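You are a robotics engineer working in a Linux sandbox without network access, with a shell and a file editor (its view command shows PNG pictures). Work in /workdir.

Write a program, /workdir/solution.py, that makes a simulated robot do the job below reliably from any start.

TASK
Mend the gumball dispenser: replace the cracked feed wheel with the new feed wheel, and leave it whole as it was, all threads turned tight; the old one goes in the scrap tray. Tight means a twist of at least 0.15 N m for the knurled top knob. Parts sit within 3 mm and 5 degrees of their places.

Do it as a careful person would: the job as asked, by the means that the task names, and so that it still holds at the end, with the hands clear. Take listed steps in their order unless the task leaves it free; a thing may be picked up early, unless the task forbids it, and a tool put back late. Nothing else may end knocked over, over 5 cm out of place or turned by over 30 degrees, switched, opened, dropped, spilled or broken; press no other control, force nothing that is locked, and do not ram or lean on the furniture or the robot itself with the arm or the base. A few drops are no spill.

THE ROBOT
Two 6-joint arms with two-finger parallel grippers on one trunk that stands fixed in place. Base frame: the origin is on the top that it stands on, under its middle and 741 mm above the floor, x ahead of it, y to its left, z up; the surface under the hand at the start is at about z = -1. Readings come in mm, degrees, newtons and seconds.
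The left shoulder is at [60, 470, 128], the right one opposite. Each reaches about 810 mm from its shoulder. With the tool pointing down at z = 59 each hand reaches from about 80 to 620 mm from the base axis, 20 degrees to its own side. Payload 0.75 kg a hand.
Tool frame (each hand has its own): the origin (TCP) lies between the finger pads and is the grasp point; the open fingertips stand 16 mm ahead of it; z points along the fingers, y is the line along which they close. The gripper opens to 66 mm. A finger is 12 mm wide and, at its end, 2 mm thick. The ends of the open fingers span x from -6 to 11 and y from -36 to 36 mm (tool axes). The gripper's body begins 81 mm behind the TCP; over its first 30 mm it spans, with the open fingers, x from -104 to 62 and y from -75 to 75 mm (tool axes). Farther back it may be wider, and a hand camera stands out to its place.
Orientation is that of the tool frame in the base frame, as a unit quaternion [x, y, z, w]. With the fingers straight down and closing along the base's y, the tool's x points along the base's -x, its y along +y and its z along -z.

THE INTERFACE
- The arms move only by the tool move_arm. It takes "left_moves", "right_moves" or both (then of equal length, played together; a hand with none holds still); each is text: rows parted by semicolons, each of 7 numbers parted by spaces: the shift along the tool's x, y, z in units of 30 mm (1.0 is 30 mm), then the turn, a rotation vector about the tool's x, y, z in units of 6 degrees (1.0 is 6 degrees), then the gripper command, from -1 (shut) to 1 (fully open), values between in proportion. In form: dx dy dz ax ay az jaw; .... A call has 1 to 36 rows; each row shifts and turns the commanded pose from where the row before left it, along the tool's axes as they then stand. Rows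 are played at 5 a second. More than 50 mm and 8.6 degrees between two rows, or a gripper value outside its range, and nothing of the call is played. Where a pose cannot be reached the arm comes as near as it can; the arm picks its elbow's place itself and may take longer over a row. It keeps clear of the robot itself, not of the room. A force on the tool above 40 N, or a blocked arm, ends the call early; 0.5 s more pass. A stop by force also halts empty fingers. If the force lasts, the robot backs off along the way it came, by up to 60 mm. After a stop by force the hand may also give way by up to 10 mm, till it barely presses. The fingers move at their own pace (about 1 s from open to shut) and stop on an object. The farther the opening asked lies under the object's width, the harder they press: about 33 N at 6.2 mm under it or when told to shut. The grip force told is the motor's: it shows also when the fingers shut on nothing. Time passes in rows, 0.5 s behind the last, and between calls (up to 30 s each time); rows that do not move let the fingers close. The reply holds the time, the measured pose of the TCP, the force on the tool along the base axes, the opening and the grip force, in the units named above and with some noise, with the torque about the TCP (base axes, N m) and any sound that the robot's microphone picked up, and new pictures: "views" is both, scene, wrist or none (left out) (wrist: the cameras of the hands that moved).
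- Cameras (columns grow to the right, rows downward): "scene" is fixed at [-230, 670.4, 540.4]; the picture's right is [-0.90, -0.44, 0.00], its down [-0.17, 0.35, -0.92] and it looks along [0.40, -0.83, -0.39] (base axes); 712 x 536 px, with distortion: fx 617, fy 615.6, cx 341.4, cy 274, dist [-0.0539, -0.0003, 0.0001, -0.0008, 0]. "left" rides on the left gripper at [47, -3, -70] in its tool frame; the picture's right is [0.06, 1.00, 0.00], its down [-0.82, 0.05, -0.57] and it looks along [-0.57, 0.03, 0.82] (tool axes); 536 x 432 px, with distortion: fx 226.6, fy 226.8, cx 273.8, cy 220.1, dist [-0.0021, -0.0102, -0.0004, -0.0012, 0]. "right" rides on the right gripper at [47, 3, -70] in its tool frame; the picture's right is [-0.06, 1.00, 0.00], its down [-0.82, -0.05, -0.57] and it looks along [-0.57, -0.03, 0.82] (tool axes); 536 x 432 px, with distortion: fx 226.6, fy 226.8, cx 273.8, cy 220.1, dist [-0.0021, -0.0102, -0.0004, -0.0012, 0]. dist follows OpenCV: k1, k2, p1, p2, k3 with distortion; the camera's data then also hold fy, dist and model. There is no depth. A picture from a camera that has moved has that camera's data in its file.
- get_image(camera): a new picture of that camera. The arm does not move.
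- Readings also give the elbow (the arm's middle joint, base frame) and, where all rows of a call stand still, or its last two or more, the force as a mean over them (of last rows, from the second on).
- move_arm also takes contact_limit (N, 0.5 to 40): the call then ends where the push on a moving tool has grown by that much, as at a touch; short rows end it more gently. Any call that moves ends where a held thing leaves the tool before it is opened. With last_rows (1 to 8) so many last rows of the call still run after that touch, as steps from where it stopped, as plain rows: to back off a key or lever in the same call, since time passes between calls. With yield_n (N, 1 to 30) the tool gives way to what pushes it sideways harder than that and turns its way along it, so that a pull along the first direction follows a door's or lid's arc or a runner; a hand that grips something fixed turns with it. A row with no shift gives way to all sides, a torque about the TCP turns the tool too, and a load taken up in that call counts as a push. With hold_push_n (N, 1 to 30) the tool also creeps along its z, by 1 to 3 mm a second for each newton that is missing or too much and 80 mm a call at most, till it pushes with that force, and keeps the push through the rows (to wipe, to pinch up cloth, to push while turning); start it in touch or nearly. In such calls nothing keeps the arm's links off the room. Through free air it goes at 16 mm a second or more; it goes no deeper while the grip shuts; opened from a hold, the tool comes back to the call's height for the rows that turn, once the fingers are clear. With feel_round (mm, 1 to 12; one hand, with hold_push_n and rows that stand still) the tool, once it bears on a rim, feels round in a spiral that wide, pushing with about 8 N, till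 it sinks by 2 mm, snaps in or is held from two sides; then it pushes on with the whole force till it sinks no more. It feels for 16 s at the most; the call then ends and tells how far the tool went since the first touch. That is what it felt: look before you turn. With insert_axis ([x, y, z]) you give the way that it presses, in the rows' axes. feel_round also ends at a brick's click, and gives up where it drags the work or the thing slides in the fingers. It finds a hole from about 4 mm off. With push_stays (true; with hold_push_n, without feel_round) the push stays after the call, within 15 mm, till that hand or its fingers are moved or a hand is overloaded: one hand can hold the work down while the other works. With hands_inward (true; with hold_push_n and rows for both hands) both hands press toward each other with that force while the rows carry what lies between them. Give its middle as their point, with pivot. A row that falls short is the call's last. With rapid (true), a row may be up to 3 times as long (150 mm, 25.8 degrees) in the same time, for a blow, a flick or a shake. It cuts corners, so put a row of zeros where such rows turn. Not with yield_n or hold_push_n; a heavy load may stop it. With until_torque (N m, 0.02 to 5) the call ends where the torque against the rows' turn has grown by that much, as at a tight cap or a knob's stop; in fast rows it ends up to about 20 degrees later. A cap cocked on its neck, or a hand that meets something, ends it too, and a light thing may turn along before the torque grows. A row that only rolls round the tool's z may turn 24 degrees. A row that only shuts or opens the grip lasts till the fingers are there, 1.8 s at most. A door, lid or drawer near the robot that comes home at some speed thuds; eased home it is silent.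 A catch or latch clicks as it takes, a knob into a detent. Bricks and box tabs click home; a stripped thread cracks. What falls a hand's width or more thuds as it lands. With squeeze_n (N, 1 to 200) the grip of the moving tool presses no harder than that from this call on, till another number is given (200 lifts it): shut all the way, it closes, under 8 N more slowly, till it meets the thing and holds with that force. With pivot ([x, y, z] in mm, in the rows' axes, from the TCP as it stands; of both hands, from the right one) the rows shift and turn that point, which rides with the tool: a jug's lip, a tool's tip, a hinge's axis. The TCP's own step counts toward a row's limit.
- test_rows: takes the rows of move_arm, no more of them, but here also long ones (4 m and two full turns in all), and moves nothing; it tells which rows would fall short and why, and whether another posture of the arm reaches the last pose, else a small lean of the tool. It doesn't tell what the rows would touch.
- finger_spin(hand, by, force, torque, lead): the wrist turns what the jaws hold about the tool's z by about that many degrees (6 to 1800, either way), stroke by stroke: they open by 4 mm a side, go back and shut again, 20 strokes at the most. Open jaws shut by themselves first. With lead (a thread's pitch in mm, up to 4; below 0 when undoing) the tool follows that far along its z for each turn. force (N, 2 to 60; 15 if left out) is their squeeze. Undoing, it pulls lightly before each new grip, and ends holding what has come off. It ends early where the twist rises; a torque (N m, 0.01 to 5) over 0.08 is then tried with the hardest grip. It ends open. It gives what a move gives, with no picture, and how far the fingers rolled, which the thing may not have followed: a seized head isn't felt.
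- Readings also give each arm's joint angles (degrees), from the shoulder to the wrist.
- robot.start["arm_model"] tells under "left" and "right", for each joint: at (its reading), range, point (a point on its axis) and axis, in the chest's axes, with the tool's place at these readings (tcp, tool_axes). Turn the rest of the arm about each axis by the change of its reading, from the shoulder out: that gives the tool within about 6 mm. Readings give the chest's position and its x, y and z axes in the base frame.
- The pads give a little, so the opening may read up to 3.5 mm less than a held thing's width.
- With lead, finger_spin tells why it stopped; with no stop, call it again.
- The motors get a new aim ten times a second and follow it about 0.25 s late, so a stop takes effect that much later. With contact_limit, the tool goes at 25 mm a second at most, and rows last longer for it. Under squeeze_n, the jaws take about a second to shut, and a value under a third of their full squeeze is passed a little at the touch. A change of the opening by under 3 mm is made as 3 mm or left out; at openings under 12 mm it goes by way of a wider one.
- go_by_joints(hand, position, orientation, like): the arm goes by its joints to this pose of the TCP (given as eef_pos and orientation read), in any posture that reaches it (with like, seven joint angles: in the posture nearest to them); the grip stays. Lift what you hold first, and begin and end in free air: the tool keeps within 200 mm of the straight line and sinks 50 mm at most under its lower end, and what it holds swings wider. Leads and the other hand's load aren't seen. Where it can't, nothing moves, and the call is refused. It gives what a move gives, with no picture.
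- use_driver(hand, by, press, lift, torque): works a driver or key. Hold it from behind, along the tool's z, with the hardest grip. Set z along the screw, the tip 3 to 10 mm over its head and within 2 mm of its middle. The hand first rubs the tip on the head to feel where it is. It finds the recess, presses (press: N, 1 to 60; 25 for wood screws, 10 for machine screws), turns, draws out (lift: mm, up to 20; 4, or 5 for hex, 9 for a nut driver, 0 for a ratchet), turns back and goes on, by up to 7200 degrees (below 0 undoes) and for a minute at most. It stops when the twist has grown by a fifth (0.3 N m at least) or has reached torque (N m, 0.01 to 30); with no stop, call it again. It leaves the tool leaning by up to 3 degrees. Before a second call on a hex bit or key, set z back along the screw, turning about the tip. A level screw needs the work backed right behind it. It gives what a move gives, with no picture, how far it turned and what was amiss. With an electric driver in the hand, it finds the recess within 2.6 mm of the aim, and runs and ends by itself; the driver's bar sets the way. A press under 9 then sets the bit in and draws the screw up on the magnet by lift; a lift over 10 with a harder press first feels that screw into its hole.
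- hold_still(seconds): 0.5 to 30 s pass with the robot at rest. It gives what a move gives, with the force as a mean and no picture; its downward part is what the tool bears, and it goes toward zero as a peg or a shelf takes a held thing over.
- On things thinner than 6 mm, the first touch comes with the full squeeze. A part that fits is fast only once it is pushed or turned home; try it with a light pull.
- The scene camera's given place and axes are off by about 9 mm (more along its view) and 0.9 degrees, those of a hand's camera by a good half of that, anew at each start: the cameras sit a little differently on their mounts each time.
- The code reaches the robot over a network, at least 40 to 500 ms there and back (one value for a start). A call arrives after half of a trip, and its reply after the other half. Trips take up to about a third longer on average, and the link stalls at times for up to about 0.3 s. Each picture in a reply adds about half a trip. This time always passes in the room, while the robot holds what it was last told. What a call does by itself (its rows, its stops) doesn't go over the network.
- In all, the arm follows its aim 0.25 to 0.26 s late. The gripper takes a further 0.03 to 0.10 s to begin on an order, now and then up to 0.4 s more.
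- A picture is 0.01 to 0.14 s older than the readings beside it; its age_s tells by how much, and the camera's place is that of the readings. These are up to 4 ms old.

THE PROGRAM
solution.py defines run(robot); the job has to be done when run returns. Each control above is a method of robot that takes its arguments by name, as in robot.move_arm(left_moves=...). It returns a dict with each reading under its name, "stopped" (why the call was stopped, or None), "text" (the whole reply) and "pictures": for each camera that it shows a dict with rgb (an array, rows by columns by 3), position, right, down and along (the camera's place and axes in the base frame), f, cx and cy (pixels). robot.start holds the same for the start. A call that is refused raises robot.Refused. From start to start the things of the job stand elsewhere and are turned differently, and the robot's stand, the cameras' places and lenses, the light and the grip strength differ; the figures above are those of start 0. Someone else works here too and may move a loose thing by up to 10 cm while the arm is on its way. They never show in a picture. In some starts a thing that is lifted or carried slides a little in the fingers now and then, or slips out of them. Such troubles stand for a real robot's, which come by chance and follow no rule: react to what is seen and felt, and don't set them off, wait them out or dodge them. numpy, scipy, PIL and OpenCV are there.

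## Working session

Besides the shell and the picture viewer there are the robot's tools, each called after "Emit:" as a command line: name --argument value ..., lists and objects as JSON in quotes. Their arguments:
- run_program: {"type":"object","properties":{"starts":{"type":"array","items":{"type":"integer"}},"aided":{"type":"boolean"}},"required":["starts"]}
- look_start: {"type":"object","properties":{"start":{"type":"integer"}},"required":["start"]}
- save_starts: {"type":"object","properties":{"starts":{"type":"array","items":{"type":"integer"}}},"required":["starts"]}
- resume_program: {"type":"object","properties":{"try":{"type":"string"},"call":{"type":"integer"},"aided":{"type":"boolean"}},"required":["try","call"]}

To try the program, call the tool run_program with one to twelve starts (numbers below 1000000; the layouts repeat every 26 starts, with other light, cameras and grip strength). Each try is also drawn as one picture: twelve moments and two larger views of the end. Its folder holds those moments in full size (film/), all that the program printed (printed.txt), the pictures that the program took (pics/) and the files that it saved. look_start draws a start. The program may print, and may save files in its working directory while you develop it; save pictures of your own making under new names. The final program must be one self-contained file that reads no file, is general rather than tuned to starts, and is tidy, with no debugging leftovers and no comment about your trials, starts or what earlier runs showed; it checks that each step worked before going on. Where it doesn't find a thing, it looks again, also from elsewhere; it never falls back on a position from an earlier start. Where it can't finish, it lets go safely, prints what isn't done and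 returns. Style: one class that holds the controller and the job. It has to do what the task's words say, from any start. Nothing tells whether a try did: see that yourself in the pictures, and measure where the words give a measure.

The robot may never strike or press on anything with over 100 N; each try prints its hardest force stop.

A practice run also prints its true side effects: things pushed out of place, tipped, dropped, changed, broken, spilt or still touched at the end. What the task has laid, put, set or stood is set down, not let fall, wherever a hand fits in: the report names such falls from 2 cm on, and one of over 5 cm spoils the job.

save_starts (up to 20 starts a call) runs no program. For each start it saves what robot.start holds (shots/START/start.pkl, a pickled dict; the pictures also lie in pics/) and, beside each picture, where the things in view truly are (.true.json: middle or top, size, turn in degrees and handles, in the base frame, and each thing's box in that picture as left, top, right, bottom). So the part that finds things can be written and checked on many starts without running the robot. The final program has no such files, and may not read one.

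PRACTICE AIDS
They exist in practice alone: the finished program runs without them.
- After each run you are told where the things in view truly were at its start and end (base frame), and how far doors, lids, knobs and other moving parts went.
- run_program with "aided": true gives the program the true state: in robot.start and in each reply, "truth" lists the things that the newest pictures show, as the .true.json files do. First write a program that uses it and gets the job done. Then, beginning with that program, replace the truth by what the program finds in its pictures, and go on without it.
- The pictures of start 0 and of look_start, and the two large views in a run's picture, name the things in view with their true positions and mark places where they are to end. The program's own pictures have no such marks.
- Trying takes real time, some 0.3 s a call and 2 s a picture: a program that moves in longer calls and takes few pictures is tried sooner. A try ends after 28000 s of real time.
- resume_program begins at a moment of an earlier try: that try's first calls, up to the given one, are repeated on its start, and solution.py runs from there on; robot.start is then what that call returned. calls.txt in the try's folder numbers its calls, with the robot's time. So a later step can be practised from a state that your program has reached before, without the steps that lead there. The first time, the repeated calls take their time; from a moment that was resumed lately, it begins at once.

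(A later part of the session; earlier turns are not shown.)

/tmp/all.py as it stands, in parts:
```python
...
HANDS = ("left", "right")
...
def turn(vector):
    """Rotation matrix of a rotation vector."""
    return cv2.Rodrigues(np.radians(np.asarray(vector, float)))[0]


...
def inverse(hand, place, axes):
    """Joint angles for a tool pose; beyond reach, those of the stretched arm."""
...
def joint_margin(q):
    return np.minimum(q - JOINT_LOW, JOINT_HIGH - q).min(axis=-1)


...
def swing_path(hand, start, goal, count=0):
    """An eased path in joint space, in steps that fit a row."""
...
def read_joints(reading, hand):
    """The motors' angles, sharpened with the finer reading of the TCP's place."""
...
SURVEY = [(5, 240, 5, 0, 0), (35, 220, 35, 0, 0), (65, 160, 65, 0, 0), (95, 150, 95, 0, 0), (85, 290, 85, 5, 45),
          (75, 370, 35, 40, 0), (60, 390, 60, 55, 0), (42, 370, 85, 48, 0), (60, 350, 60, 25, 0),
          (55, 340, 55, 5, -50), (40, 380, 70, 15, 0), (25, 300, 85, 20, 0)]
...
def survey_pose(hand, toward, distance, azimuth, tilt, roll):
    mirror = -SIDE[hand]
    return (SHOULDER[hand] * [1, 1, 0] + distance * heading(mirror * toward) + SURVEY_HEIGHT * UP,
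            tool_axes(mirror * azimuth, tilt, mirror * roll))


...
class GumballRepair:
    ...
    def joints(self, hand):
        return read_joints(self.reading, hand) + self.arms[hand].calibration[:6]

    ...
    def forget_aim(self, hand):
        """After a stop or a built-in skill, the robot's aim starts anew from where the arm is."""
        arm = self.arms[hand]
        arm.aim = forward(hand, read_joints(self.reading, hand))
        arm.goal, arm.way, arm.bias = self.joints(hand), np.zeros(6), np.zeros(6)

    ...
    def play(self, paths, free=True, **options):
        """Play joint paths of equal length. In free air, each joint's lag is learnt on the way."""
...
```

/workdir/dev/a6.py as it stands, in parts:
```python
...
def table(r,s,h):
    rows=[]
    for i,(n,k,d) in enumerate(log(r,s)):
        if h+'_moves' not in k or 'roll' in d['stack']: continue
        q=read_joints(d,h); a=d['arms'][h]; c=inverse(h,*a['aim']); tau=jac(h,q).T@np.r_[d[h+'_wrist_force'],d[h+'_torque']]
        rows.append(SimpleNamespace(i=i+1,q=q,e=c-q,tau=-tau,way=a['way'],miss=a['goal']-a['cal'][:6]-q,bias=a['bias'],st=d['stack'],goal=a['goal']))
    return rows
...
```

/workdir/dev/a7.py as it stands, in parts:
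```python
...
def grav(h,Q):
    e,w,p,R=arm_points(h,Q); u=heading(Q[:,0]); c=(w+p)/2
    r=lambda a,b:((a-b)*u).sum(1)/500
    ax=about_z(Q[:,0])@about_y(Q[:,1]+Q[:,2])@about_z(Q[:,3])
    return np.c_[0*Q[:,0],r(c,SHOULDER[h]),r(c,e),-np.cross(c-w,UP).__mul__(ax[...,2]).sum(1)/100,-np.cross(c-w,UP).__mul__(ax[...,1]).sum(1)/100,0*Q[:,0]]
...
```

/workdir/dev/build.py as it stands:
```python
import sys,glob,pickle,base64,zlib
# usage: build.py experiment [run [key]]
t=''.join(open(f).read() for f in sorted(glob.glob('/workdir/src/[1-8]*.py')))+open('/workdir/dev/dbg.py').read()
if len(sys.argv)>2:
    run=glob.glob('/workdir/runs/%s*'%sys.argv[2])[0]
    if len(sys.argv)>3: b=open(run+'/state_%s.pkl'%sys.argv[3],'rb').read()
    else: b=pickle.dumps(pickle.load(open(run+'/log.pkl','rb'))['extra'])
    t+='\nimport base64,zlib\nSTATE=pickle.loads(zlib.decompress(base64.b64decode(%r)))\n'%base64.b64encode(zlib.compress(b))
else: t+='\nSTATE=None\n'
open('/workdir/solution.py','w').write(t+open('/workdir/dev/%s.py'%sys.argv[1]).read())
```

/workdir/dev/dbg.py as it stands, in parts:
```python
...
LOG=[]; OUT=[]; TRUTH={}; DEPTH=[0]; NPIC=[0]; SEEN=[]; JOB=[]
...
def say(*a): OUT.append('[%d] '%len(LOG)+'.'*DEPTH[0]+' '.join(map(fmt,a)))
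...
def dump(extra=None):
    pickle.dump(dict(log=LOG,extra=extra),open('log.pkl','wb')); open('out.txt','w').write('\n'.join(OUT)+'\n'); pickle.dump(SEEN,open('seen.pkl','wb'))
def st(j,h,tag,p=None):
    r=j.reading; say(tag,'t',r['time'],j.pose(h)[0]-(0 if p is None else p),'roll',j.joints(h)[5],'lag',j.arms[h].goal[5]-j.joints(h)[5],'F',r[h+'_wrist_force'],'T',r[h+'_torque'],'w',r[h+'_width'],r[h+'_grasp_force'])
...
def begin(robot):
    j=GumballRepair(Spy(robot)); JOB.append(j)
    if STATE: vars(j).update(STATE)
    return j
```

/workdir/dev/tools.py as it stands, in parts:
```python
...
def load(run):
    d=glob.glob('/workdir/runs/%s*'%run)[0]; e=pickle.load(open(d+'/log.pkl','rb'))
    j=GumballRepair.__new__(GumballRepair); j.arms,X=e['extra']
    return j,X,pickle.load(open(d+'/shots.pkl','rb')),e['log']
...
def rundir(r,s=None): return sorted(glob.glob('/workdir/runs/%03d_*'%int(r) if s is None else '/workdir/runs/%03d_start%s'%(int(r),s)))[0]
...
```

```bash
cd /workdir && python3 - <<'E'
__name__='x'; exec(open('/workdir/dev/a6.py').read())
np.set_printoptions(formatter={'float':lambda x:'%6.2f'%x})
pq=0
for r in table(14,0,'left'):
    if r.i<=135 and (r.i>24 or r.i%2==0 or r.i<8): print(r.i,r.st[-2][:6].ljust(6),''.join('-0+'[int(w)+1] for w in r.way),'dq',np.clip(r.q-pq,-9,9),'e',r.e)
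    pq=r.q
E
```

```text
1 swing  +-+0-+ dq [ -4.16  -9.00   9.00  -0.77   9.00   0.40] e [ -0.76  -0.66  -0.05   0.77   0.07  -0.32]
2 snap   +-+0-+ dq [ -0.16  -0.05   0.03   0.25  -0.02   0.20] e [ -1.19  -0.49  -0.34   1.06   0.22  -0.80]
3 swing  --+0++ dq [ -9.00  -3.63   2.47   0.72   0.81  -0.60] e [ -0.58  -0.44   0.09   0.33   0.33  -0.20]
4 snap   --+0++ dq [ -0.29   0.02   0.02   0.11   0.09   0.00] e [ -0.23  -0.28   0.09   0.22   0.30  -0.20]
5 swing  --+0++ dq [ -9.00  -9.00   7.45   0.36   3.02  -0.30] e [  0.11  -0.15  -0.23  -0.14   0.70   0.10]
6 snap   --+0++ dq [  0.03  -0.01   0.01   0.03   0.31   0.00] e [  0.58   0.13  -0.45  -0.18   0.66   0.10]
7 swing  --+0++ dq [ -9.00  -1.39   0.60   0.60   1.09  -1.30] e [  1.38  -0.20  -0.08  -0.78   0.32   1.40]
8 snap   --+0++ dq [  0.80  -0.02   0.07  -0.10  -0.00   0.30] e [  1.62  -0.15  -0.10  -0.68   0.14   1.10]
10 snap   ++-0-- dq [ -0.03  -0.02  -0.11  -0.02  -0.10   0.20] e [  0.63   0.18  -0.73  -0.84  -0.20   0.80]
12 snap   -+++-- dq [ -0.40   0.04   0.30   0.10  -0.32  -0.20] e [  0.71  -0.31   0.11  -1.11  -0.66   0.83]
14 snap   +-+--+ dq [  0.27   0.01   0.04  -1.01  -0.18   1.20] e [  0.21   0.03  -0.23  -0.82   0.06   0.70]
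16 snap   ++--++ dq [ -0.01   0.10  -0.19   0.00   0.51   0.10] e [ -0.51   0.64  -0.84   0.52   0.07  -0.86]
18 snap   ---++- dq [ -0.05  -0.04   0.01   0.03  -0.07  -0.40] e [  0.11  -0.60  -0.70  -0.05   0.16  -0.28]
20 snap   ++-+++ dq [  0.00   0.01  -0.03   0.00   0.17   0.00] e [  0.13   0.44  -0.39  -0.17   0.01   0.49]
22 snap   ++---- dq [  0.01   0.18  -0.16   0.00  -0.14  -0.30] e [ -0.49   0.68  -0.72   0.66  -0.06  -0.49]
24 snap   +-+-++ dq [  0.01  -0.00  -0.02   0.00   0.09   0.10] e [ -0.50  -0.63   0.04   0.33   0.17  -0.05]
25 travel +-++-- dq [  8.05  -5.24   2.07   9.00   9.00  -9.00] e [ -1.20  -0.99   0.50   0.94  -0.56  -0.80]
95 set_op +-++-- dq [ -0.55  -0.37   0.83   0.26  -0.60  -0.40] e [ -1.30  -0.78   0.05   1.02  -0.30  -0.80]
96 travel -+-+-+ dq [ -9.00   9.00  -9.00   1.72   7.71   9.00] e [  0.24  -0.21   0.84  -0.70  -0.59   0.18]
97 travel -+-+-+ dq [ -7.20   4.93  -5.30   0.20  -0.42   6.10] e [  0.34  -0.35   0.86  -0.90  -0.51   0.14]
98 snap   -+-+-+ dq [  0.08   0.17  -0.85  -0.01   0.51   0.30] e [  0.61  -0.82   1.97  -0.89  -1.01  -0.06]
99 line   ++++++ dq [  0.39   2.38   2.79  -0.10   1.79   0.00] e [  0.46  -0.08   1.40  -0.79  -0.26   0.03]
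100 snap   ++++++ dq [  0.01   0.07   1.19   0.01  -0.19   0.00] e [  0.52  -0.05   0.20  -0.80  -0.05  -0.02]
101 set_op ++++++ dq [  0.20  -0.02   0.11  -0.10  -0.07  -0.10] e [  0.32  -0.03   0.09  -0.70   0.02   0.08]
102 line   +-++-+ dq [ -0.03  -3.81   9.00   0.09  -8.15   0.00] e [  0.35  -2.04   0.53  -0.79  -0.09   0.08]
103 settle ----++ dq [ -0.05  -0.06  -1.87  -0.08   1.41  -0.10] e [  0.24  -2.18   0.60  -0.95  -0.54   0.21]
104 settle --+--+ dq [ -0.04  -0.01   1.01  -0.32  -0.98   0.20] e [  0.27  -2.17   0.70  -1.02  -0.27   0.08]
105 settle ----+- dq [ -0.01  -0.04  -0.33  -0.20   0.39  -0.10] e [  0.27  -2.13   0.09  -0.81  -0.23  -0.02]
106 settle -----+ dq [  0.02  -0.17  -0.10  -0.09  -0.42   0.00] e [  0.25  -1.96   0.14  -0.72  -0.19   0.16]
107 settle --+--+ dq [ -0.03  -0.07   0.54  -0.01  -0.17   0.00] e [  0.28  -1.89   0.64  -0.71   0.16   0.18]
108 settle --+-++ dq [ -0.01  -0.01   0.07  -0.00   0.37   0.00] e [  0.29  -1.87   0.48  -0.70  -0.31   0.21]
109 settle +-+--+ dq [  0.11  -0.01   0.00  -0.10  -0.49   0.00] e [  0.34  -1.86   0.48  -0.61  -0.31   0.23]
110 settle --+-++ dq [ -0.03  -0.01   0.30   0.03  -0.19   0.00] e [  0.16  -1.85   0.17  -0.63   0.23   0.26]
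111 settle --+-++ dq [ -0.06   0.00  -0.00   0.08  -0.00   0.00] e [  0.19  -1.85   0.18  -0.70   0.29   0.28]
112 settle --+-++ dq [  0.00   0.00   0.00   0.00   0.00   0.00] e [  0.20  -1.85   0.18  -0.70   0.40   0.31]
113 settle --+-++ dq [ -0.06   0.03  -0.38   0.01   0.70   0.00] e [  0.26  -1.88   0.56  -0.71  -0.18   0.33]
114 settle +-+--+ dq [  0.01   0.00  -0.49   0.00   0.20   0.00] e [  0.42  -1.89   1.05  -0.73  -0.77   0.35]
115 line   +-+--+ dq [ -0.02  -0.41   3.35   0.09  -2.75   0.00] e [  0.49  -2.45   1.00  -0.82  -0.55   0.38]
116 settle +---++ dq [  0.19  -0.29  -0.37  -0.21   0.42   0.00] e [  0.30  -2.16  -0.14  -0.61   0.01   0.39]
117 settle --+--+ dq [  0.01  -0.14   0.27  -0.30  -0.20   0.10] e [  0.08  -2.02   0.64  -0.68  -0.23   0.31]
118 settle --+--- dq [ -0.08  -0.28   0.91   0.01  -0.50   0.00] e [  0.09  -1.73   0.03  -0.69   0.13   0.10]
119 settle --+--- dq [  0.02  -0.01  -0.30  -0.09   0.01   0.00] e [  0.05  -1.72  -0.07  -0.59  -0.32   0.05]
120 settle --+--- dq [ -0.05   0.02   0.18  -0.02  -0.34  -0.10] e [  0.11  -1.74   0.26  -0.58  -0.02   0.11]
121 settle --+-++ dq [ -0.01   0.01   0.03  -0.00   0.43   0.00] e [  0.12  -1.75   0.27  -0.57  -0.10   0.29]
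122 settle --+--+ dq [ -0.01  -0.04  -0.79  -0.00   0.34   0.10] e [  0.13  -1.71   1.05  -0.57  -0.78   0.22]
123 settle +-+--- dq [  0.01   0.04   0.10   0.10  -0.43  -0.20] e [  0.29  -1.75   0.97  -0.67  -0.71   0.21]
124 settle +-+--+ dq [ -0.04  -0.03   0.79   0.09  -0.39   0.00] e [  0.34  -1.73   0.61  -0.76  -0.37   0.46]
125 settle +-+-++ dq [  0.01   0.02   0.11   0.00  -0.11   0.00] e [  0.33  -1.74   0.41  -0.75  -0.07   0.56]
126 settle +---++ dq [  0.00  -0.01  -0.64   0.00   0.56   0.30] e [  0.37  -1.74   0.40  -0.76  -0.29   0.35]
127 settle +-+--- dq [ -0.01  -0.01   0.23  -0.00  -0.05   0.10] e [  0.41  -1.72   1.13  -0.76  -0.55  -0.02]
128 set_op +-+--- dq [ -0.00   0.03   0.13  -0.06  -0.09  -0.30] e [  0.46  -1.76   1.13  -0.70  -0.51   0.09]
129 line   ++-+++ dq [  0.14   2.79  -9.00   0.48   6.28   0.50] e [  0.26  -0.28   0.63  -0.33  -0.38   0.08]
130 snap   ++-+++ dq [  0.00   0.06  -0.12   0.00   0.10   0.00] e [  0.26  -0.35   0.76  -0.33  -0.48   0.08]
131 travel +-++-+ dq [  9.00  -9.00   9.00  -1.09  -9.00   9.00] e [ -0.30  -0.88   0.53   0.42  -0.28   0.04]
132 travel ++++-- dq [ -0.82   9.00   9.00   0.38  -9.00  -0.30] e [  0.03   0.98   0.01   0.34  -0.34  -0.14]
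133 snap   ++++-- dq [  0.02   0.58   0.07   0.01  -0.30   0.00] e [  0.01   0.78  -0.54   0.35  -0.03  -0.19]
134 line   +++--+ dq [ -0.00   4.24   2.33  -0.70  -7.61   0.50] e [  0.31   0.93   0.16   0.28  -0.13   0.09]
135 settle ++++++ dq [  0.30   0.18   0.15   0.30  -0.22   0.30] e [  0.30   0.84  -0.04   0.39   0.45  -0.18]
```

```bash
cd /workdir && cat > dev/e13.py <<'E'
def run(robot):
    j=begin(robot); rng=np.random.default_rng(1); TAG={}
    try:
        for h in HANDS:
            p,R=survey_pose(h,*SURVEY[1])
            j.reading=j.robot.go_by_joints(hand=h,position=list(p),orientation=list(Rotation.from_matrix(R).as_quat())); j.forget_aim(h); j.arms[h].aim=(p,R); say(h,j.reading['time'],inverse(h,p,R)-j.joints(h))
        for k in range(14):
            G={}
            for h in HANDS:
                while True:
                    b=rng.uniform(5,50); t=rng.uniform(0,45); r=rng.uniform(200,480)
                    q=inverse(h,*survey_pose(h,b,r,b+rng.uniform(-30,30),t,0))
                    if joint_margin(q)>12: break
                G[h]=q
            n=max(len(swing_path(h,j.arms[h].goal,G[h])) for h in HANDS)
            j.play({h:swing_path(h,j.arms[h].goal,G[h],n) for h in HANDS},free=False); TAG[len(LOG)]='swing'
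            j.play({h:[G[h]]*2 for h in HANDS},free=False); TAG[len(LOG)]='rest'
            for rep in range(3):
                w=rng.choice([-1,1],6); size=rng.choice([.15,.3,.6])
                for i in range(4):
                    j.play({h:[j.arms[h].goal+w*size] for h in HANDS},free=False); TAG[len(LOG)]='step%d'%i
                j.play({h:[j.arms[h].goal] for h in HANDS},free=False); TAG[len(LOG)]='rest2'
    except Exception: say(traceback.format_exc()[-700:])
    finally: dump(TAG)
E
python3 dev/build.py e13
```

```text
(no output)
```

Emit:
run_program --starts '[0,31,27]'

```text
start 0: the program ran to its end; ended at 235 s after 240 calls; force stops 0; side effects: none; picture: runs/015_start0/film.png
truly, at the start (base frame, mm): red machine base middle [160.0, -12.0, 113.0], turned -114.0 degrees; new feed wheel middle [148.0, -211.0, 14.0], turned 23.0 degrees; brush plate middle [162.0, -13.0, 104.0], turned -114.0 degrees; gumball globe middle [162.0, -13.0, 141.0], turned -114.0 degrees; globe lid middle [162.0, -13.0, 204.0], turned -114.0 degrees; knurled top knob middle [162.0, -13.0, 227.0], turned -114.0 degrees; cracked feed wheel middle [162.0, -13.0, 102.0], turned -114.0 degrees; scrap tray top [202.0, 183.0, 3.0], turned -27.0 degrees; scrap tray middle [202.0, 183.0, 13.0], turned -117.0 degrees; gumball refill jar middle [481.0, 355.0, 64.0], turned -85.0 degrees; leaflet middle [464.0, -333.0, 131.0], turned -85.0 degrees
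truly, at the end (base frame, mm): red machine base middle [160.0, -12.0, 113.0], turned -114.0 degrees; new feed wheel middle [148.0, -211.0, 14.0], turned 23.0 degrees; brush plate middle [162.0, -13.0, 104.0], turned -114.0 degrees; gumball globe middle [162.0, -13.0, 141.0], turned -114.0 degrees; globe lid middle [162.0, -13.0, 204.0], turned -114.0 degrees; knurled top knob middle [162.0, -13.0, 227.0], turned -114.0 degrees; cracked feed wheel middle [162.0, -13.0, 102.0], turned -114.0 degrees; scrap tray top [202.0, 183.0, 3.0], turned -27.0 degrees; leaflet middle [464.0, -333.0, 131.0], turned -85.0 degrees; gumball refill jar middle [481.0, 355.0, 64.0], turned -85.0 degrees; scrap tray middle [202.0, 183.0, 13.0], turned -117.0 degrees

start 31: the program ran to its end; ended at 243 s after 240 calls; force stops 0; side effects: none; picture: runs/015_start31/film.png
truly, at the start (base frame, mm): red machine base middle [306.0, -23.0, 108.0], turned -24.0 degrees; new feed wheel middle [90.0, -284.0, 9.0], turned -130.0 degrees; brush plate middle [307.0, -21.0, 99.0], turned -24.0 degrees; gumball globe middle [307.0, -21.0, 136.0], turned -24.0 degrees; globe lid middle [307.0, -21.0, 199.0], turned -24.0 degrees; knurled top knob middle [307.0, -21.0, 223.0], turned -24.0 degrees; cracked feed wheel middle [307.0, -21.0, 97.0], turned -24.0 degrees; scrap tray top [61.0, 179.0, -2.0], turned -20.0 degrees; scrap tray middle [61.0, 179.0, 8.0], turned -110.0 degrees; gumball refill jar middle [481.0, 346.0, 59.0], turned -86.0 degrees
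truly, at the end (base frame, mm): red machine base middle [306.0, -23.0, 108.0], turned -24.0 degrees; new feed wheel middle [90.0, -284.0, 9.0], turned -130.0 degrees; brush plate middle [307.0, -21.0, 99.0], turned -24.0 degrees; gumball globe middle [307.0, -21.0, 136.0], turned -24.0 degrees; globe lid middle [307.0, -21.0, 199.0], turned -24.0 degrees; knurled top knob middle [307.0, -21.0, 223.0], turned -24.0 degrees; cracked feed wheel middle [307.0, -21.0, 97.0], turned -24.0 degrees; scrap tray top [61.0, 179.0, -2.0], turned -20.0 degrees; gumball refill jar middle [481.0, 346.0, 59.0], turned -86.0 degrees; leaflet middle [493.0, -444.0, 127.0], turned -99.0 degrees; scrap tray middle [61.0, 179.0, 8.0], turned -110.0 degrees

start 27: the program ran to its end; ended at 255 s after 240 calls; force stops 0; side effects: none; picture: runs/015_start27/film.png
truly, at the start (base frame, mm): red machine base middle [77.0, -125.0, 112.0], turned -79.0 degrees; new feed wheel middle [147.0, -326.0, 13.0], turned 142.0 degrees; brush plate middle [79.0, -125.0, 103.0], turned -79.0 degrees; gumball globe middle [79.0, -125.0, 140.0], turned -79.0 degrees; globe lid middle [79.0, -125.0, 203.0], turned -79.0 degrees; knurled top knob middle [79.0, -125.0, 227.0], turned -79.0 degrees; scrap tray top [20.0, 149.0, 2.0], turned 8.0 degrees; gumball refill jar middle [460.0, 361.0, 63.0], turned -86.0 degrees; leaflet middle [491.0, -390.0, 131.0], turned -90.0 degrees
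truly, at the end (base frame, mm): red machine base middle [77.0, -125.0, 112.0], turned -79.0 degrees; new feed wheel middle [147.0, -326.0, 13.0], turned 142.0 degrees; brush plate middle [79.0, -125.0, 103.0], turned -79.0 degrees; gumball globe middle [79.0, -125.0, 140.0], turned -79.0 degrees; globe lid middle [79.0, -125.0, 203.0], turned -79.0 degrees; knurled top knob middle [79.0, -125.0, 227.0], turned -79.0 degrees; scrap tray top [20.0, 149.0, 2.0], turned 8.0 degrees; gumball refill jar middle [460.0, 361.0, 63.0], turned -86.0 degrees; leaflet middle [491.0, -390.0, 131.0], turned -90.0 degrees
```

```bash
cd /workdir && cat runs/015_*/out.txt | cut -c1-200; cat > dev/a8.py <<'E'
__name__='x'; exec(open('/workdir/dev/a7.py').read().split('run=int')[0])
np.set_printoptions(formatter={'float':lambda x:'%5.2f'%x})
for s in (0,31,27):
    e=pickle.load(open(rundir(15,s)+'/log.pkl','rb')); L,TAG=e['log'],e['extra']
    for h in HANDS:
        I=sorted(TAG); T=np.array([TAG[i] for i in I]); Q=np.array([read_joints(L[i-1][2],h) for i in I]); A=[L[i-1][2]['arms'][h] for i in I]
        P=np.array([a['aim'][0] for a in A]); R=np.array([a['aim'][1] for a in A]); W=np.array([a['way'] for a in A]); G=grav(h,Q)
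        def res(x):
            D=turn(x[3:6]); return inverse(h,P[0]+x[:3]+(P-P[0])@D.T,D@R)-Q-W*x[6:12]-G*x[12:18]
        x=least_squares(lambda x:np.r_[res(x)[T=='rest2'].ravel(),x*.03],np.zeros(18)).x; r=res(x)*W
        print(s,h,'D',x[:6],'db',x[6:12],'sag',x[13:17])
        if h=='left':
          for t in ('swing','rest','step0','step1','step3','rest2'): print('     ',t.ljust(6),r[T==t].mean(0),r[T==t].std(0))
E
python3 dev/a8.py
```

```text
[1] left 1.40 [ 0.4 -1.3  0.3 -0.2 -0.2  0.3]
[2] right 3.30 [-0.  -1.4  0.4 -0.  -0.3 -0.2]
[1] left 1.50 [-0.5 -1.4  0.3 -0.   0.1 -0.1]
[2] right 2.60 [ 0.3 -1.3  0.3  0.  -0.3 -0.3]
[1] left 1.60 [ 0.  -1.5  0.5  0.1 -0.4  0.4]
[2] right 3.30 [-0.4 -1.5  0.3  0.1 -0.5 -0.4]
0 left D [-0.87  0.50  1.23 -0.05 -0.07  0.00] db [ 0.10  0.77  0.40  0.12  0.19  0.15] sag [-1.43 -0.70 -1.03 -0.05]
      swing  [ 0.06 -0.03  0.06 -0.06  0.07  0.02] [ 0.20  0.22  0.19  0.11  0.17  0.19]
      rest   [ 0.04 -0.06  0.03 -0.08  0.05 -0.00] [ 0.20  0.21  0.18  0.12  0.16  0.19]
      step0  [ 0.04  0.02  0.03 -0.06  0.05 -0.05] [ 0.21  0.23  0.20  0.16  0.16  0.24]
      step1  [ 0.02  0.00  0.01  0.01  0.05 -0.07] [ 0.21  0.22  0.21  0.18  0.18  0.27]
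      step3  [ 0.04  0.03  0.03  0.05  0.04  0.03] [ 0.19  0.23  0.18  0.16  0.20  0.19]
      rest2  [ 0.00  0.00  0.00  0.00  0.00  0.00] [ 0.19  0.23  0.18  0.18  0.18  0.19]
0 right D [ 0.27  0.57 -0.53 -0.14  0.12  0.07] db [ 0.05  0.77  0.42  0.17  0.24  0.09] sag [-1.20 -0.55 -0.58 -0.03]
31 left D [-0.62  0.44  1.26 -0.02 -0.09 -0.01] db [ 0.13  0.74  0.48  0.18  0.20  0.10] sag [-1.44 -0.69 -0.67 -0.26]
      swing  [ 0.04 -0.02 -0.03  0.00 -0.01  0.13] [ 0.13  0.19  0.14  0.14  0.15  0.18]
      rest   [ 0.00 -0.05 -0.07 -0.02 -0.06  0.10] [ 0.15  0.19  0.13  0.17  0.13  0.20]
      step0  [ 0.09  0.08 -0.00 -0.03 -0.01  0.02] [ 0.17  0.20  0.20  0.19  0.19  0.19]
      step1  [ 0.04  0.05  0.01 -0.02 -0.03  0.10] [ 0.14  0.20  0.15  0.16  0.15  0.18]
      step3  [ 0.04  0.02  0.02  0.03  0.03  0.03] [ 0.15  0.18  0.13  0.18  0.15  0.17]
      rest2  [ 0.00  0.00  0.00  0.00  0.00  0.00] [ 0.15  0.16  0.13  0.17  0.14  0.19]
31 right D [ 0.14  0.49  0.90 -0.03 -0.00  0.08] db [ 0.13  0.86  0.33  0.17  0.24  0.15] sag [-1.39 -0.62 -0.50 -0.15]
27 left D [-0.44  0.37  1.28 -0.04 -0.05 -0.02] db [ 0.13  0.75  0.40  0.17  0.18  0.17] sag [-1.36 -0.78 -0.79  0.02]
      swing  [ 0.05 -0.10  0.01 -0.10  0.11  0.05] [ 0.17  0.22  0.17  0.20  0.13  0.20]
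      rest   [ 0.03 -0.11 -0.01 -0.11  0.07  0.02] [ 0.19  0.21  0.16  0.21  0.13  0.21]
      step0  [ 0.04  0.04  0.06 -0.02  0.04 -0.04] [ 0.20  0.18  0.12  0.19  0.14  0.25]
      step1  [ 0.03  0.05  0.05 -0.03  0.05 -0.02] [ 0.18  0.17  0.17  0.18  0.18  0.22]
      step3  [ 0.02  0.03  0.02  0.03  0.03  0.03] [ 0.16  0.21  0.13  0.16  0.12  0.19]
      rest2  [ 0.00  0.00  0.00  0.00  0.00  0.00] [ 0.14  0.20  0.13  0.13  0.12  0.17]
27 right D [ 0.25  0.45 -0.76 -0.12  0.17  0.03] db [ 0.11  0.82  0.39  0.10  0.21  0.14] sag [-1.32 -0.36 -0.53 -0.27]
```

```bash
cd /workdir && ls && wc -l src/*.py dev/*.py && cat src/1kin.py
```

```text
cache
dev
pics
runs
shots
solution.py
src
start0
stock
summ.py
   158 src/1kin.py
   137 src/2cal.py
   244 src/3vis.py
    91 src/4parts.py
   204 src/6arm.py
   200 src/7room.py
   212 src/8job.py
    17 dev/a2.py
    15 dev/a3.py
    17 dev/a4.py
    11 dev/a5.py
    24 dev/a6.py
    23 dev/a7.py
    13 dev/a8.py
    64 dev/ba.py
    65 dev/base.py
    10 dev/build.py
    88 dev/dbg.py
    27 dev/e1.py
    26 dev/e10.py
     5 dev/e11.py
     5 dev/e12.py
    24 dev/e13.py
    13 dev/e2.py
    14 dev/e3.py
    30 dev/e4.py
    25 dev/e5.py
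    26 dev/e6.py
    15 dev/e7.py
    33 dev/e8.py
    22 dev/e9.py
    35 dev/fitk.py
    46 dev/fitk2.py
    14 dev/mont.py
    11 dev/prep.py
     7 dev/show.py
     9 dev/stock.py
    22 dev/t1.py
     9 dev/t10.py
    13 dev/t11.py
    13 dev/t12.py
    10 dev/t13.py
     7 dev/t14.py
    26 dev/t15.py
    19 dev/t2.py
    16 dev/t3.py
    10 dev/t4.py
    11 dev/t5.py
    29 dev/t6.py
    32 dev/t7.py
    10 dev/t8.py
    11 dev/t9.py
    17 dev/t_cal.py
    83 dev/tools.py
  2318 total
"""Mend the gumball dispenser: take it apart, swap the feed wheel, and build it up again.

Lengths are in mm, angles in degrees, and places in the robot's base frame.
"""
import itertools
from dataclasses import dataclass
from types import SimpleNamespace

import cv2
import numpy as np
from scipy import ndimage, signal
from scipy.spatial.transform import Rotation

# ---------------------------------------------------------------------------------- kinematics

HANDS = ("left", "right")
SIDE = {"left": 1, "right": -1}
SHOULDER = {hand: np.array([60.0, 470.0 * SIDE[hand], 128.1]) for hand in HANDS}
UPPER_ARM, UPPER_ARM_CRANK, FOREARM, WRIST_TO_TCP = 305.85, 11.227, 300.0, 199.75
JOINT_LOW = np.array([-170, -70, 17, -100, 14, -168])
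JOINT_HIGH = np.array([170, 66, 160, 100, 123, 168])
DEAD_BAND = np.array([0.08, 0.82, 0.33, 0.13, 0.12, 0.08])  # how far friction keeps a joint behind
UP = np.array([0.0, 0.0, 1.0])


def turn(vector):
    """Rotation matrix of a rotation vector."""
    return cv2.Rodrigues(np.radians(np.asarray(vector, float)))[0]


def turn_vector(matrix):
    return Rotation.from_matrix(matrix).as_rotvec(degrees=True)


def about(axis, angle):
    """Rotation matrices for any array of angles."""
    cross, angle = np.cross(np.eye(3), axis), np.radians(angle)[..., None, None]
    return np.eye(3) + np.sin(angle) * cross + (1 - np.cos(angle)) * (cross @ cross)


def about_y(angle):
    return about([0, 1, 0], angle)


def about_z(angle):
    return about([0, 0, 1], angle)


def unit(vector):
    return vector / np.linalg.norm(vector, axis=-1, keepdims=True)


def wrap(angle, period=360):
    return (angle + period / 2) % period - period / 2


def bearing(vector):
    return np.degrees(np.arctan2(vector[..., 1], vector[..., 0]))


def heading(azimuth):
    return about_z(azimuth)[..., 0]


def lean(axes):
    """Angle between the z of these axes and the upright."""
    return np.degrees(np.arccos(np.clip(axes[..., 2, 2], -1, 1)))


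def apart(a, b):
    """Level distance between places."""
    return np.linalg.norm(np.asarray(a)[..., :2] - np.asarray(b)[..., :2], axis=-1)


def tool_axes(azimuth, tilt, roll=0):
    """Axes of a tool that points down, then is raised by `tilt` toward `azimuth`."""
    return about_z(azimuth) @ about_y(180 - tilt) @ about_z(roll)


def swung(hand, place, angle):
    """A place turned about an arm's waist."""
    return SHOULDER[hand] + about_z(angle) @ (place - SHOULDER[hand])


def arm_points(hand, q):
    """Elbow, wrist, TCP and tool axes at the joint angles q."""
    q = np.moveaxis(q, -1, 0)
    waist = about_z(q[0])
    forearm = waist @ about_y(q[1] + q[2])
    axes = forearm @ about_z(q[3]) @ about_y(q[4]) @ about_z(q[5])
    elbow = SHOULDER[hand] + UPPER_ARM * (waist @ about_y(q[1] + UPPER_ARM_CRANK))[..., 2]
    wrist = elbow + FOREARM * forearm[..., 2]
    return elbow, wrist, wrist + WRIST_TO_TCP * axes[..., 2], axes


def forward(hand, q):
    return arm_points(hand, q)[2:]


def inverse(hand, place, axes):
    """Joint angles for a tool pose; beyond reach, those of the stretched arm."""
    wrist = place - WRIST_TO_TCP * axes[..., 2] - SHOULDER[hand]
    span = np.linalg.norm(wrist, axis=-1)
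    slope = np.degrees(np.arccos(wrist[..., 2] / span))
    lift, bend = (np.degrees(np.arccos(np.clip((a * a + span * span - b * b) / (2 * a * span), -1, 1)))
                  for a, b in ((UPPER_ARM, FOREARM), (FOREARM, UPPER_ARM)))
    waist, shoulder = bearing(wrist), slope - lift - UPPER_ARM_CRANK
    rest = about_y(-slope - bend) @ about_z(-waist) @ axes
    return np.stack([waist, shoulder, slope + bend - shoulder, bearing(rest[..., 2]), lean(rest),
                     bearing(rest[..., 2, :] * [-1, 1, 0])], axis=-1)


def joint_margin(q):
    return np.minimum(q - JOINT_LOW, JOINT_HIGH - q).min(axis=-1)


def within_reach(hand, place, axes):
    """These tool axes, leant no more than the arm needs to reach the place."""
    angles = np.array(sorted(range(-25, 50), key=abs))
    leant = about(np.cross(heading(bearing(place - SHOULDER[hand])), UP), angles) @ axes
    return leant[np.minimum(joint_margin(inverse(hand, place, leant)), 3).argmax()]


def swing_path(hand, start, goal, count=0):
    """An eased path in joint space, in steps that fit a row."""
    places, axes = forward(hand, np.linspace(start, goal, 9))
    longest = max(np.linalg.norm(places[1:] - places[:-1], axis=1).max() / 26,
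                  np.linalg.norm(turn_vector(axes[1:] @ axes[:-1].transpose(0, 2, 1)), axis=1).max() / 5.5)
    count = max(count, int(8 * longest * np.pi / 2) + 2)
    return start + (goal - start) * np.sin(np.linspace(0, np.pi / 2, count + 1)[1:, None]) ** 2


def line_path(hand, start, place, axes, step):
    """The joint angles along a straight way of the tool."""
    start_place, start_axes = forward(hand, start)
    shift, spin = place - start_place, turn_vector(axes @ start_axes.T)
    shares = np.linspace(0, 1, int(max(np.linalg.norm(shift) / step, np.linalg.norm(spin) / 5)) + 2)[1:, None]
    return inverse(hand, start_place + shares * shift, np.array([turn(part) for part in shares * spin]) @ start_axes)


def slopes(function, x, step=1e-3):
    """A vector function's value and its Jacobian."""
    value = function(x)
    return value, np.stack([(function(x + step * e) - value) / step for e in np.eye(len(x))], axis=1)


def read_pose(reading, hand):
    return np.array(reading[hand + "_eef_pos"]), Rotation.from_quat(reading[hand + "_orientation"]).as_matrix()


def read_joints(reading, hand):
    """The motors' angles, sharpened with the finer reading of the TCP's place."""
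    mirror = -SIDE[hand]
    q = np.delete(reading[hand + "_joint angles"], 2) * [mirror, 1, 1, mirror, 1, mirror]
    place, jacobian = slopes(lambda angles: forward(hand, angles)[0], q)
    miss = np.array(reading[hand + "_eef_pos"]) - place
    return q + jacobian.T @ np.linalg.solve(jacobian @ jacobian.T + 12 * np.eye(3), miss)
```

```bash
cd /workdir && cat src/2cal.py
```

```text
# ------------------------------------------------------------------- cameras and self-calibration

FINGER_CORNER = np.array([-2.1, 33.0, 15.65])  # inner corner of an open fingertip, tool frame
FINGER_HULL = np.array([[-2.1, 0, 15.7], [6.5, 0, 15.7], [6.5, 2.5, 15.7], [-18, 0, -75],
                        [22, 0, -50], [22, 16, -40], [25, 20, -55], [-18, 20, -75],
                        [25, 10, -46], [25, 30, -46], [25, 30, -62], [25, 10, -62]])
CALIBRATION_SPREAD = np.array([0.01, 0.3, 0.4, 3, 3, 3, 6, 6, 6, 0.6, 0.6, 0.6])


def project(picture, camera, points):
    """Pixels of points, seen by a camera given as (place, axes)."""
    local = (points - camera[0]) @ camera[1]
    depth = np.maximum(local[..., 2], 1e-3)
    x, y = (np.clip(local[..., i] / depth, -1.45, 1.45) for i in (0, 1))
    k1, k2, p1, p2, k3 = picture["dist"]
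    r2 = x * x + y * y
    gain = 1 + r2 * (k1 + r2 * (k2 + r2 * k3))
    return np.stack([picture["cx"] + picture["f"] * (x * gain + 2 * p1 * x * y + p2 * (r2 + 2 * x * x)),
                     picture["cy"] + picture["fy"] * (y * gain + p1 * (r2 + 2 * y * y) + 2 * p2 * x * y)], -1)


def sight_lines(picture, pixels):
    """Unit directions of pixels in the camera's axes."""
    lens = np.array([[picture["f"], 0, picture["cx"]], [0, picture["fy"], picture["cy"]], [0, 0, 1]])
    flat = cv2.undistortPoints(np.asarray(pixels, float).reshape(-1, 1, 2), lens, np.asarray(picture["dist"], float))
    return unit(np.c_[flat[:, 0], np.ones(len(flat))])


def sample(image, pixels):
    """Interpolated values of an image; zero outside it."""
    flat = pixels.reshape(-1, 2).astype(np.float32)
    padded = np.resize(flat, (len(flat) // 1000 + 1, 1000, 2))
    values = cv2.remap(image, padded, None, cv2.INTER_LINEAR)
    return values.reshape(-1, *image.shape[2:])[:len(flat)].reshape(pixels.shape[:-1] + image.shape[2:])


def told_camera(picture):
    axes = np.c_[picture["right"], picture["down"], picture["along"]]
    return np.asarray(picture["position"], float), Rotation.from_matrix(axes).as_matrix()


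def camera_mount(nominal, calibration):
    return nominal[0] + calibration[6:9], turn(calibration[9:]) @ nominal[1]


def hand_camera(hand, q, nominal, calibration):
    place, axes = forward(hand, q + calibration[:6])
    shift, mount = camera_mount(nominal, calibration)
    return place + axes @ shift, axes @ mount


def find_fingers(pictures):
    """The open fingers stay dark in all pictures: their mask and the pixels of their tip corners."""
    grey = np.array([p["rgb"].mean(axis=2) for p in pictures], np.float32)
    bright = np.sort(grey, axis=0)[len(grey) // 2:].mean(axis=0)
    rows, columns = bright.shape
    middle = bright[rows // 3:2 * rows // 3, columns // 5:4 * columns // 5]
    dark = ndimage.binary_opening(bright < np.mean(np.percentile(middle, [8, 70])) - 8, iterations=2)
    labels = ndimage.label(dark)[0]
    mask, corners = np.zeros(dark.shape, bool), []
    for inward, half in ((1, labels[rows // 2:, :columns // 2]), (-1, labels[rows // 2:, columns // 2:])):
        finger = labels == np.bincount(half[half > 0]).argmax()
        mask |= finger
        span = np.flatnonzero(finger[:3 * rows // 4, columns // 5:4 * columns // 5].any(axis=1))
        edge = []
        for row in span:
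            last = np.flatnonzero(finger[row])[::inward][-1]
            strip = bright[row, last + inward * np.arange(-3, 6)]
            share = np.clip((strip[-2:].mean() - strip) / max(strip[-2:].mean() - strip[:2].min(), 1), 0, 1)
            edge.append(last + inward * (share.sum() - 3.5))
        edge = np.array(edge)
        row = span[np.argmax(ndimage.median_filter(inward * edge + 0.12 * span, 7))]
        for _ in range(2):
            tip, side = (np.polyfit(span[near], edge[near], 1)
                         for near in (abs(span - row + 8.5) < 6.5, abs(span - row - 22) < 19))
            row = np.clip(np.roots(tip - side)[0], row - 3, row + 3)
        corners.append([np.polyval(side, row), row])
    return ndimage.binary_dilation(ndimage.binary_fill_holes(mask), iterations=4), np.array(corners)


def finger_mask(picture, mount, width):
    """The pixels that the fingers cover at an opening."""
    mask = np.zeros(picture["rgb"].shape[:2], np.uint8)
    for side in (-1, 1):
        local = ((FINGER_HULL + [0, width / 2, 0]) * [1, side, 1] - mount[0]) @ mount[1]
        pixels = local[:, :2] / np.maximum(local[:, 2:], 1) * picture["f"] + [picture["cx"], picture["cy"]]
        for piece in (pixels[:8], pixels[8:]):
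            cv2.fillConvexPoly(mask, cv2.convexHull(pixels.round().astype(np.int32)), 1)
    return ndimage.binary_dilation(mask, iterations=3)


def match_features(pictures, fingers):
    """Features that two pictures share: the pictures' numbers and the two sight lines."""
    sift = cv2.SIFT_create(1800, contrastThreshold=0.012, enable_precise_upscale=True)
    free = (~ndimage.binary_dilation(fingers, iterations=4)).astype(np.uint8)
    lines, marks = [], []
    for picture in pictures:
        keys, mark = sift.detectAndCompute(cv2.cvtColor(picture["rgb"], cv2.COLOR_RGB2GRAY), free)
        lines.append(sight_lines(picture, [key.pt for key in keys]))
        marks.append(np.sqrt(mark / mark.sum(axis=1, keepdims=True)))
    found = []
    for i, j in itertools.combinations(range(len(pictures)), 2):
        unlike = 1 - marks[i] @ marks[j].T
        best, two = unlike.argmin(axis=1), np.partition(unlike, 1, axis=1)
        sure = np.flatnonzero(two[:, 0] < 0.55 * two[:, 1])
        if len(sure) >= 12:
            found.append((np.full(len(sure), i), np.full(len(sure), j), lines[i][sure], lines[j][best[sure]]))
    return [np.concatenate(column) for column in zip(*found)]


def calibrate(hand, views, nominal, fingers, corners):
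    """Joint offsets and camera mount errors that make the sight lines of shared features meet.

    Also gives the number of features that agree with them.
    """
    first, second, lines_a, lines_b = match_features([v.picture for v in views], fingers)
    tips = FINGER_CORNER * [[1, -1, 1], [1, 1, 1]]
    picture = views[0].picture

    def misses(calibration):
        places, axes = map(np.array, zip(*(hand_camera(hand, v.q, nominal, calibration) for v in views)))
        a, b = np.einsum("nij,nj->ni", axes[first], lines_a), np.einsum("nij,nj->ni", axes[second], lines_b)
        base = places[second] - places[first]
        across_a, across_b = np.cross(base, a), np.cross(base, b)
        gap = (across_a * b).sum(axis=1) / np.sqrt((across_a ** 2 + across_b ** 2).sum(axis=1) + 1)
        tip_miss = project(picture, camera_mount(nominal, calibration), tips) - corners
        return np.r_[gap * picture["f"], tip_miss.ravel() * 5, calibration / CALIBRATION_SPREAD]

    calibration, count = np.zeros(12), len(first)
    for scale in (16, 8, 8, 4, 4, 2, 2, 1, 1, 0.6, 0.6, 0.5, 0.5, 0.5, 0.5, 0.5):
        miss, jacobian = slopes(misses, calibration)
        weight = np.ones(len(miss))
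        weight[:count] = 0.7 / scale / (1 + (miss[:count] / (1.5 * scale)) ** 2)
        calibration -= np.linalg.lstsq(jacobian * weight[:, None], miss * weight, rcond=None)[0]
    return calibration, int((np.abs(miss[:count]) < 0.5).sum())
```

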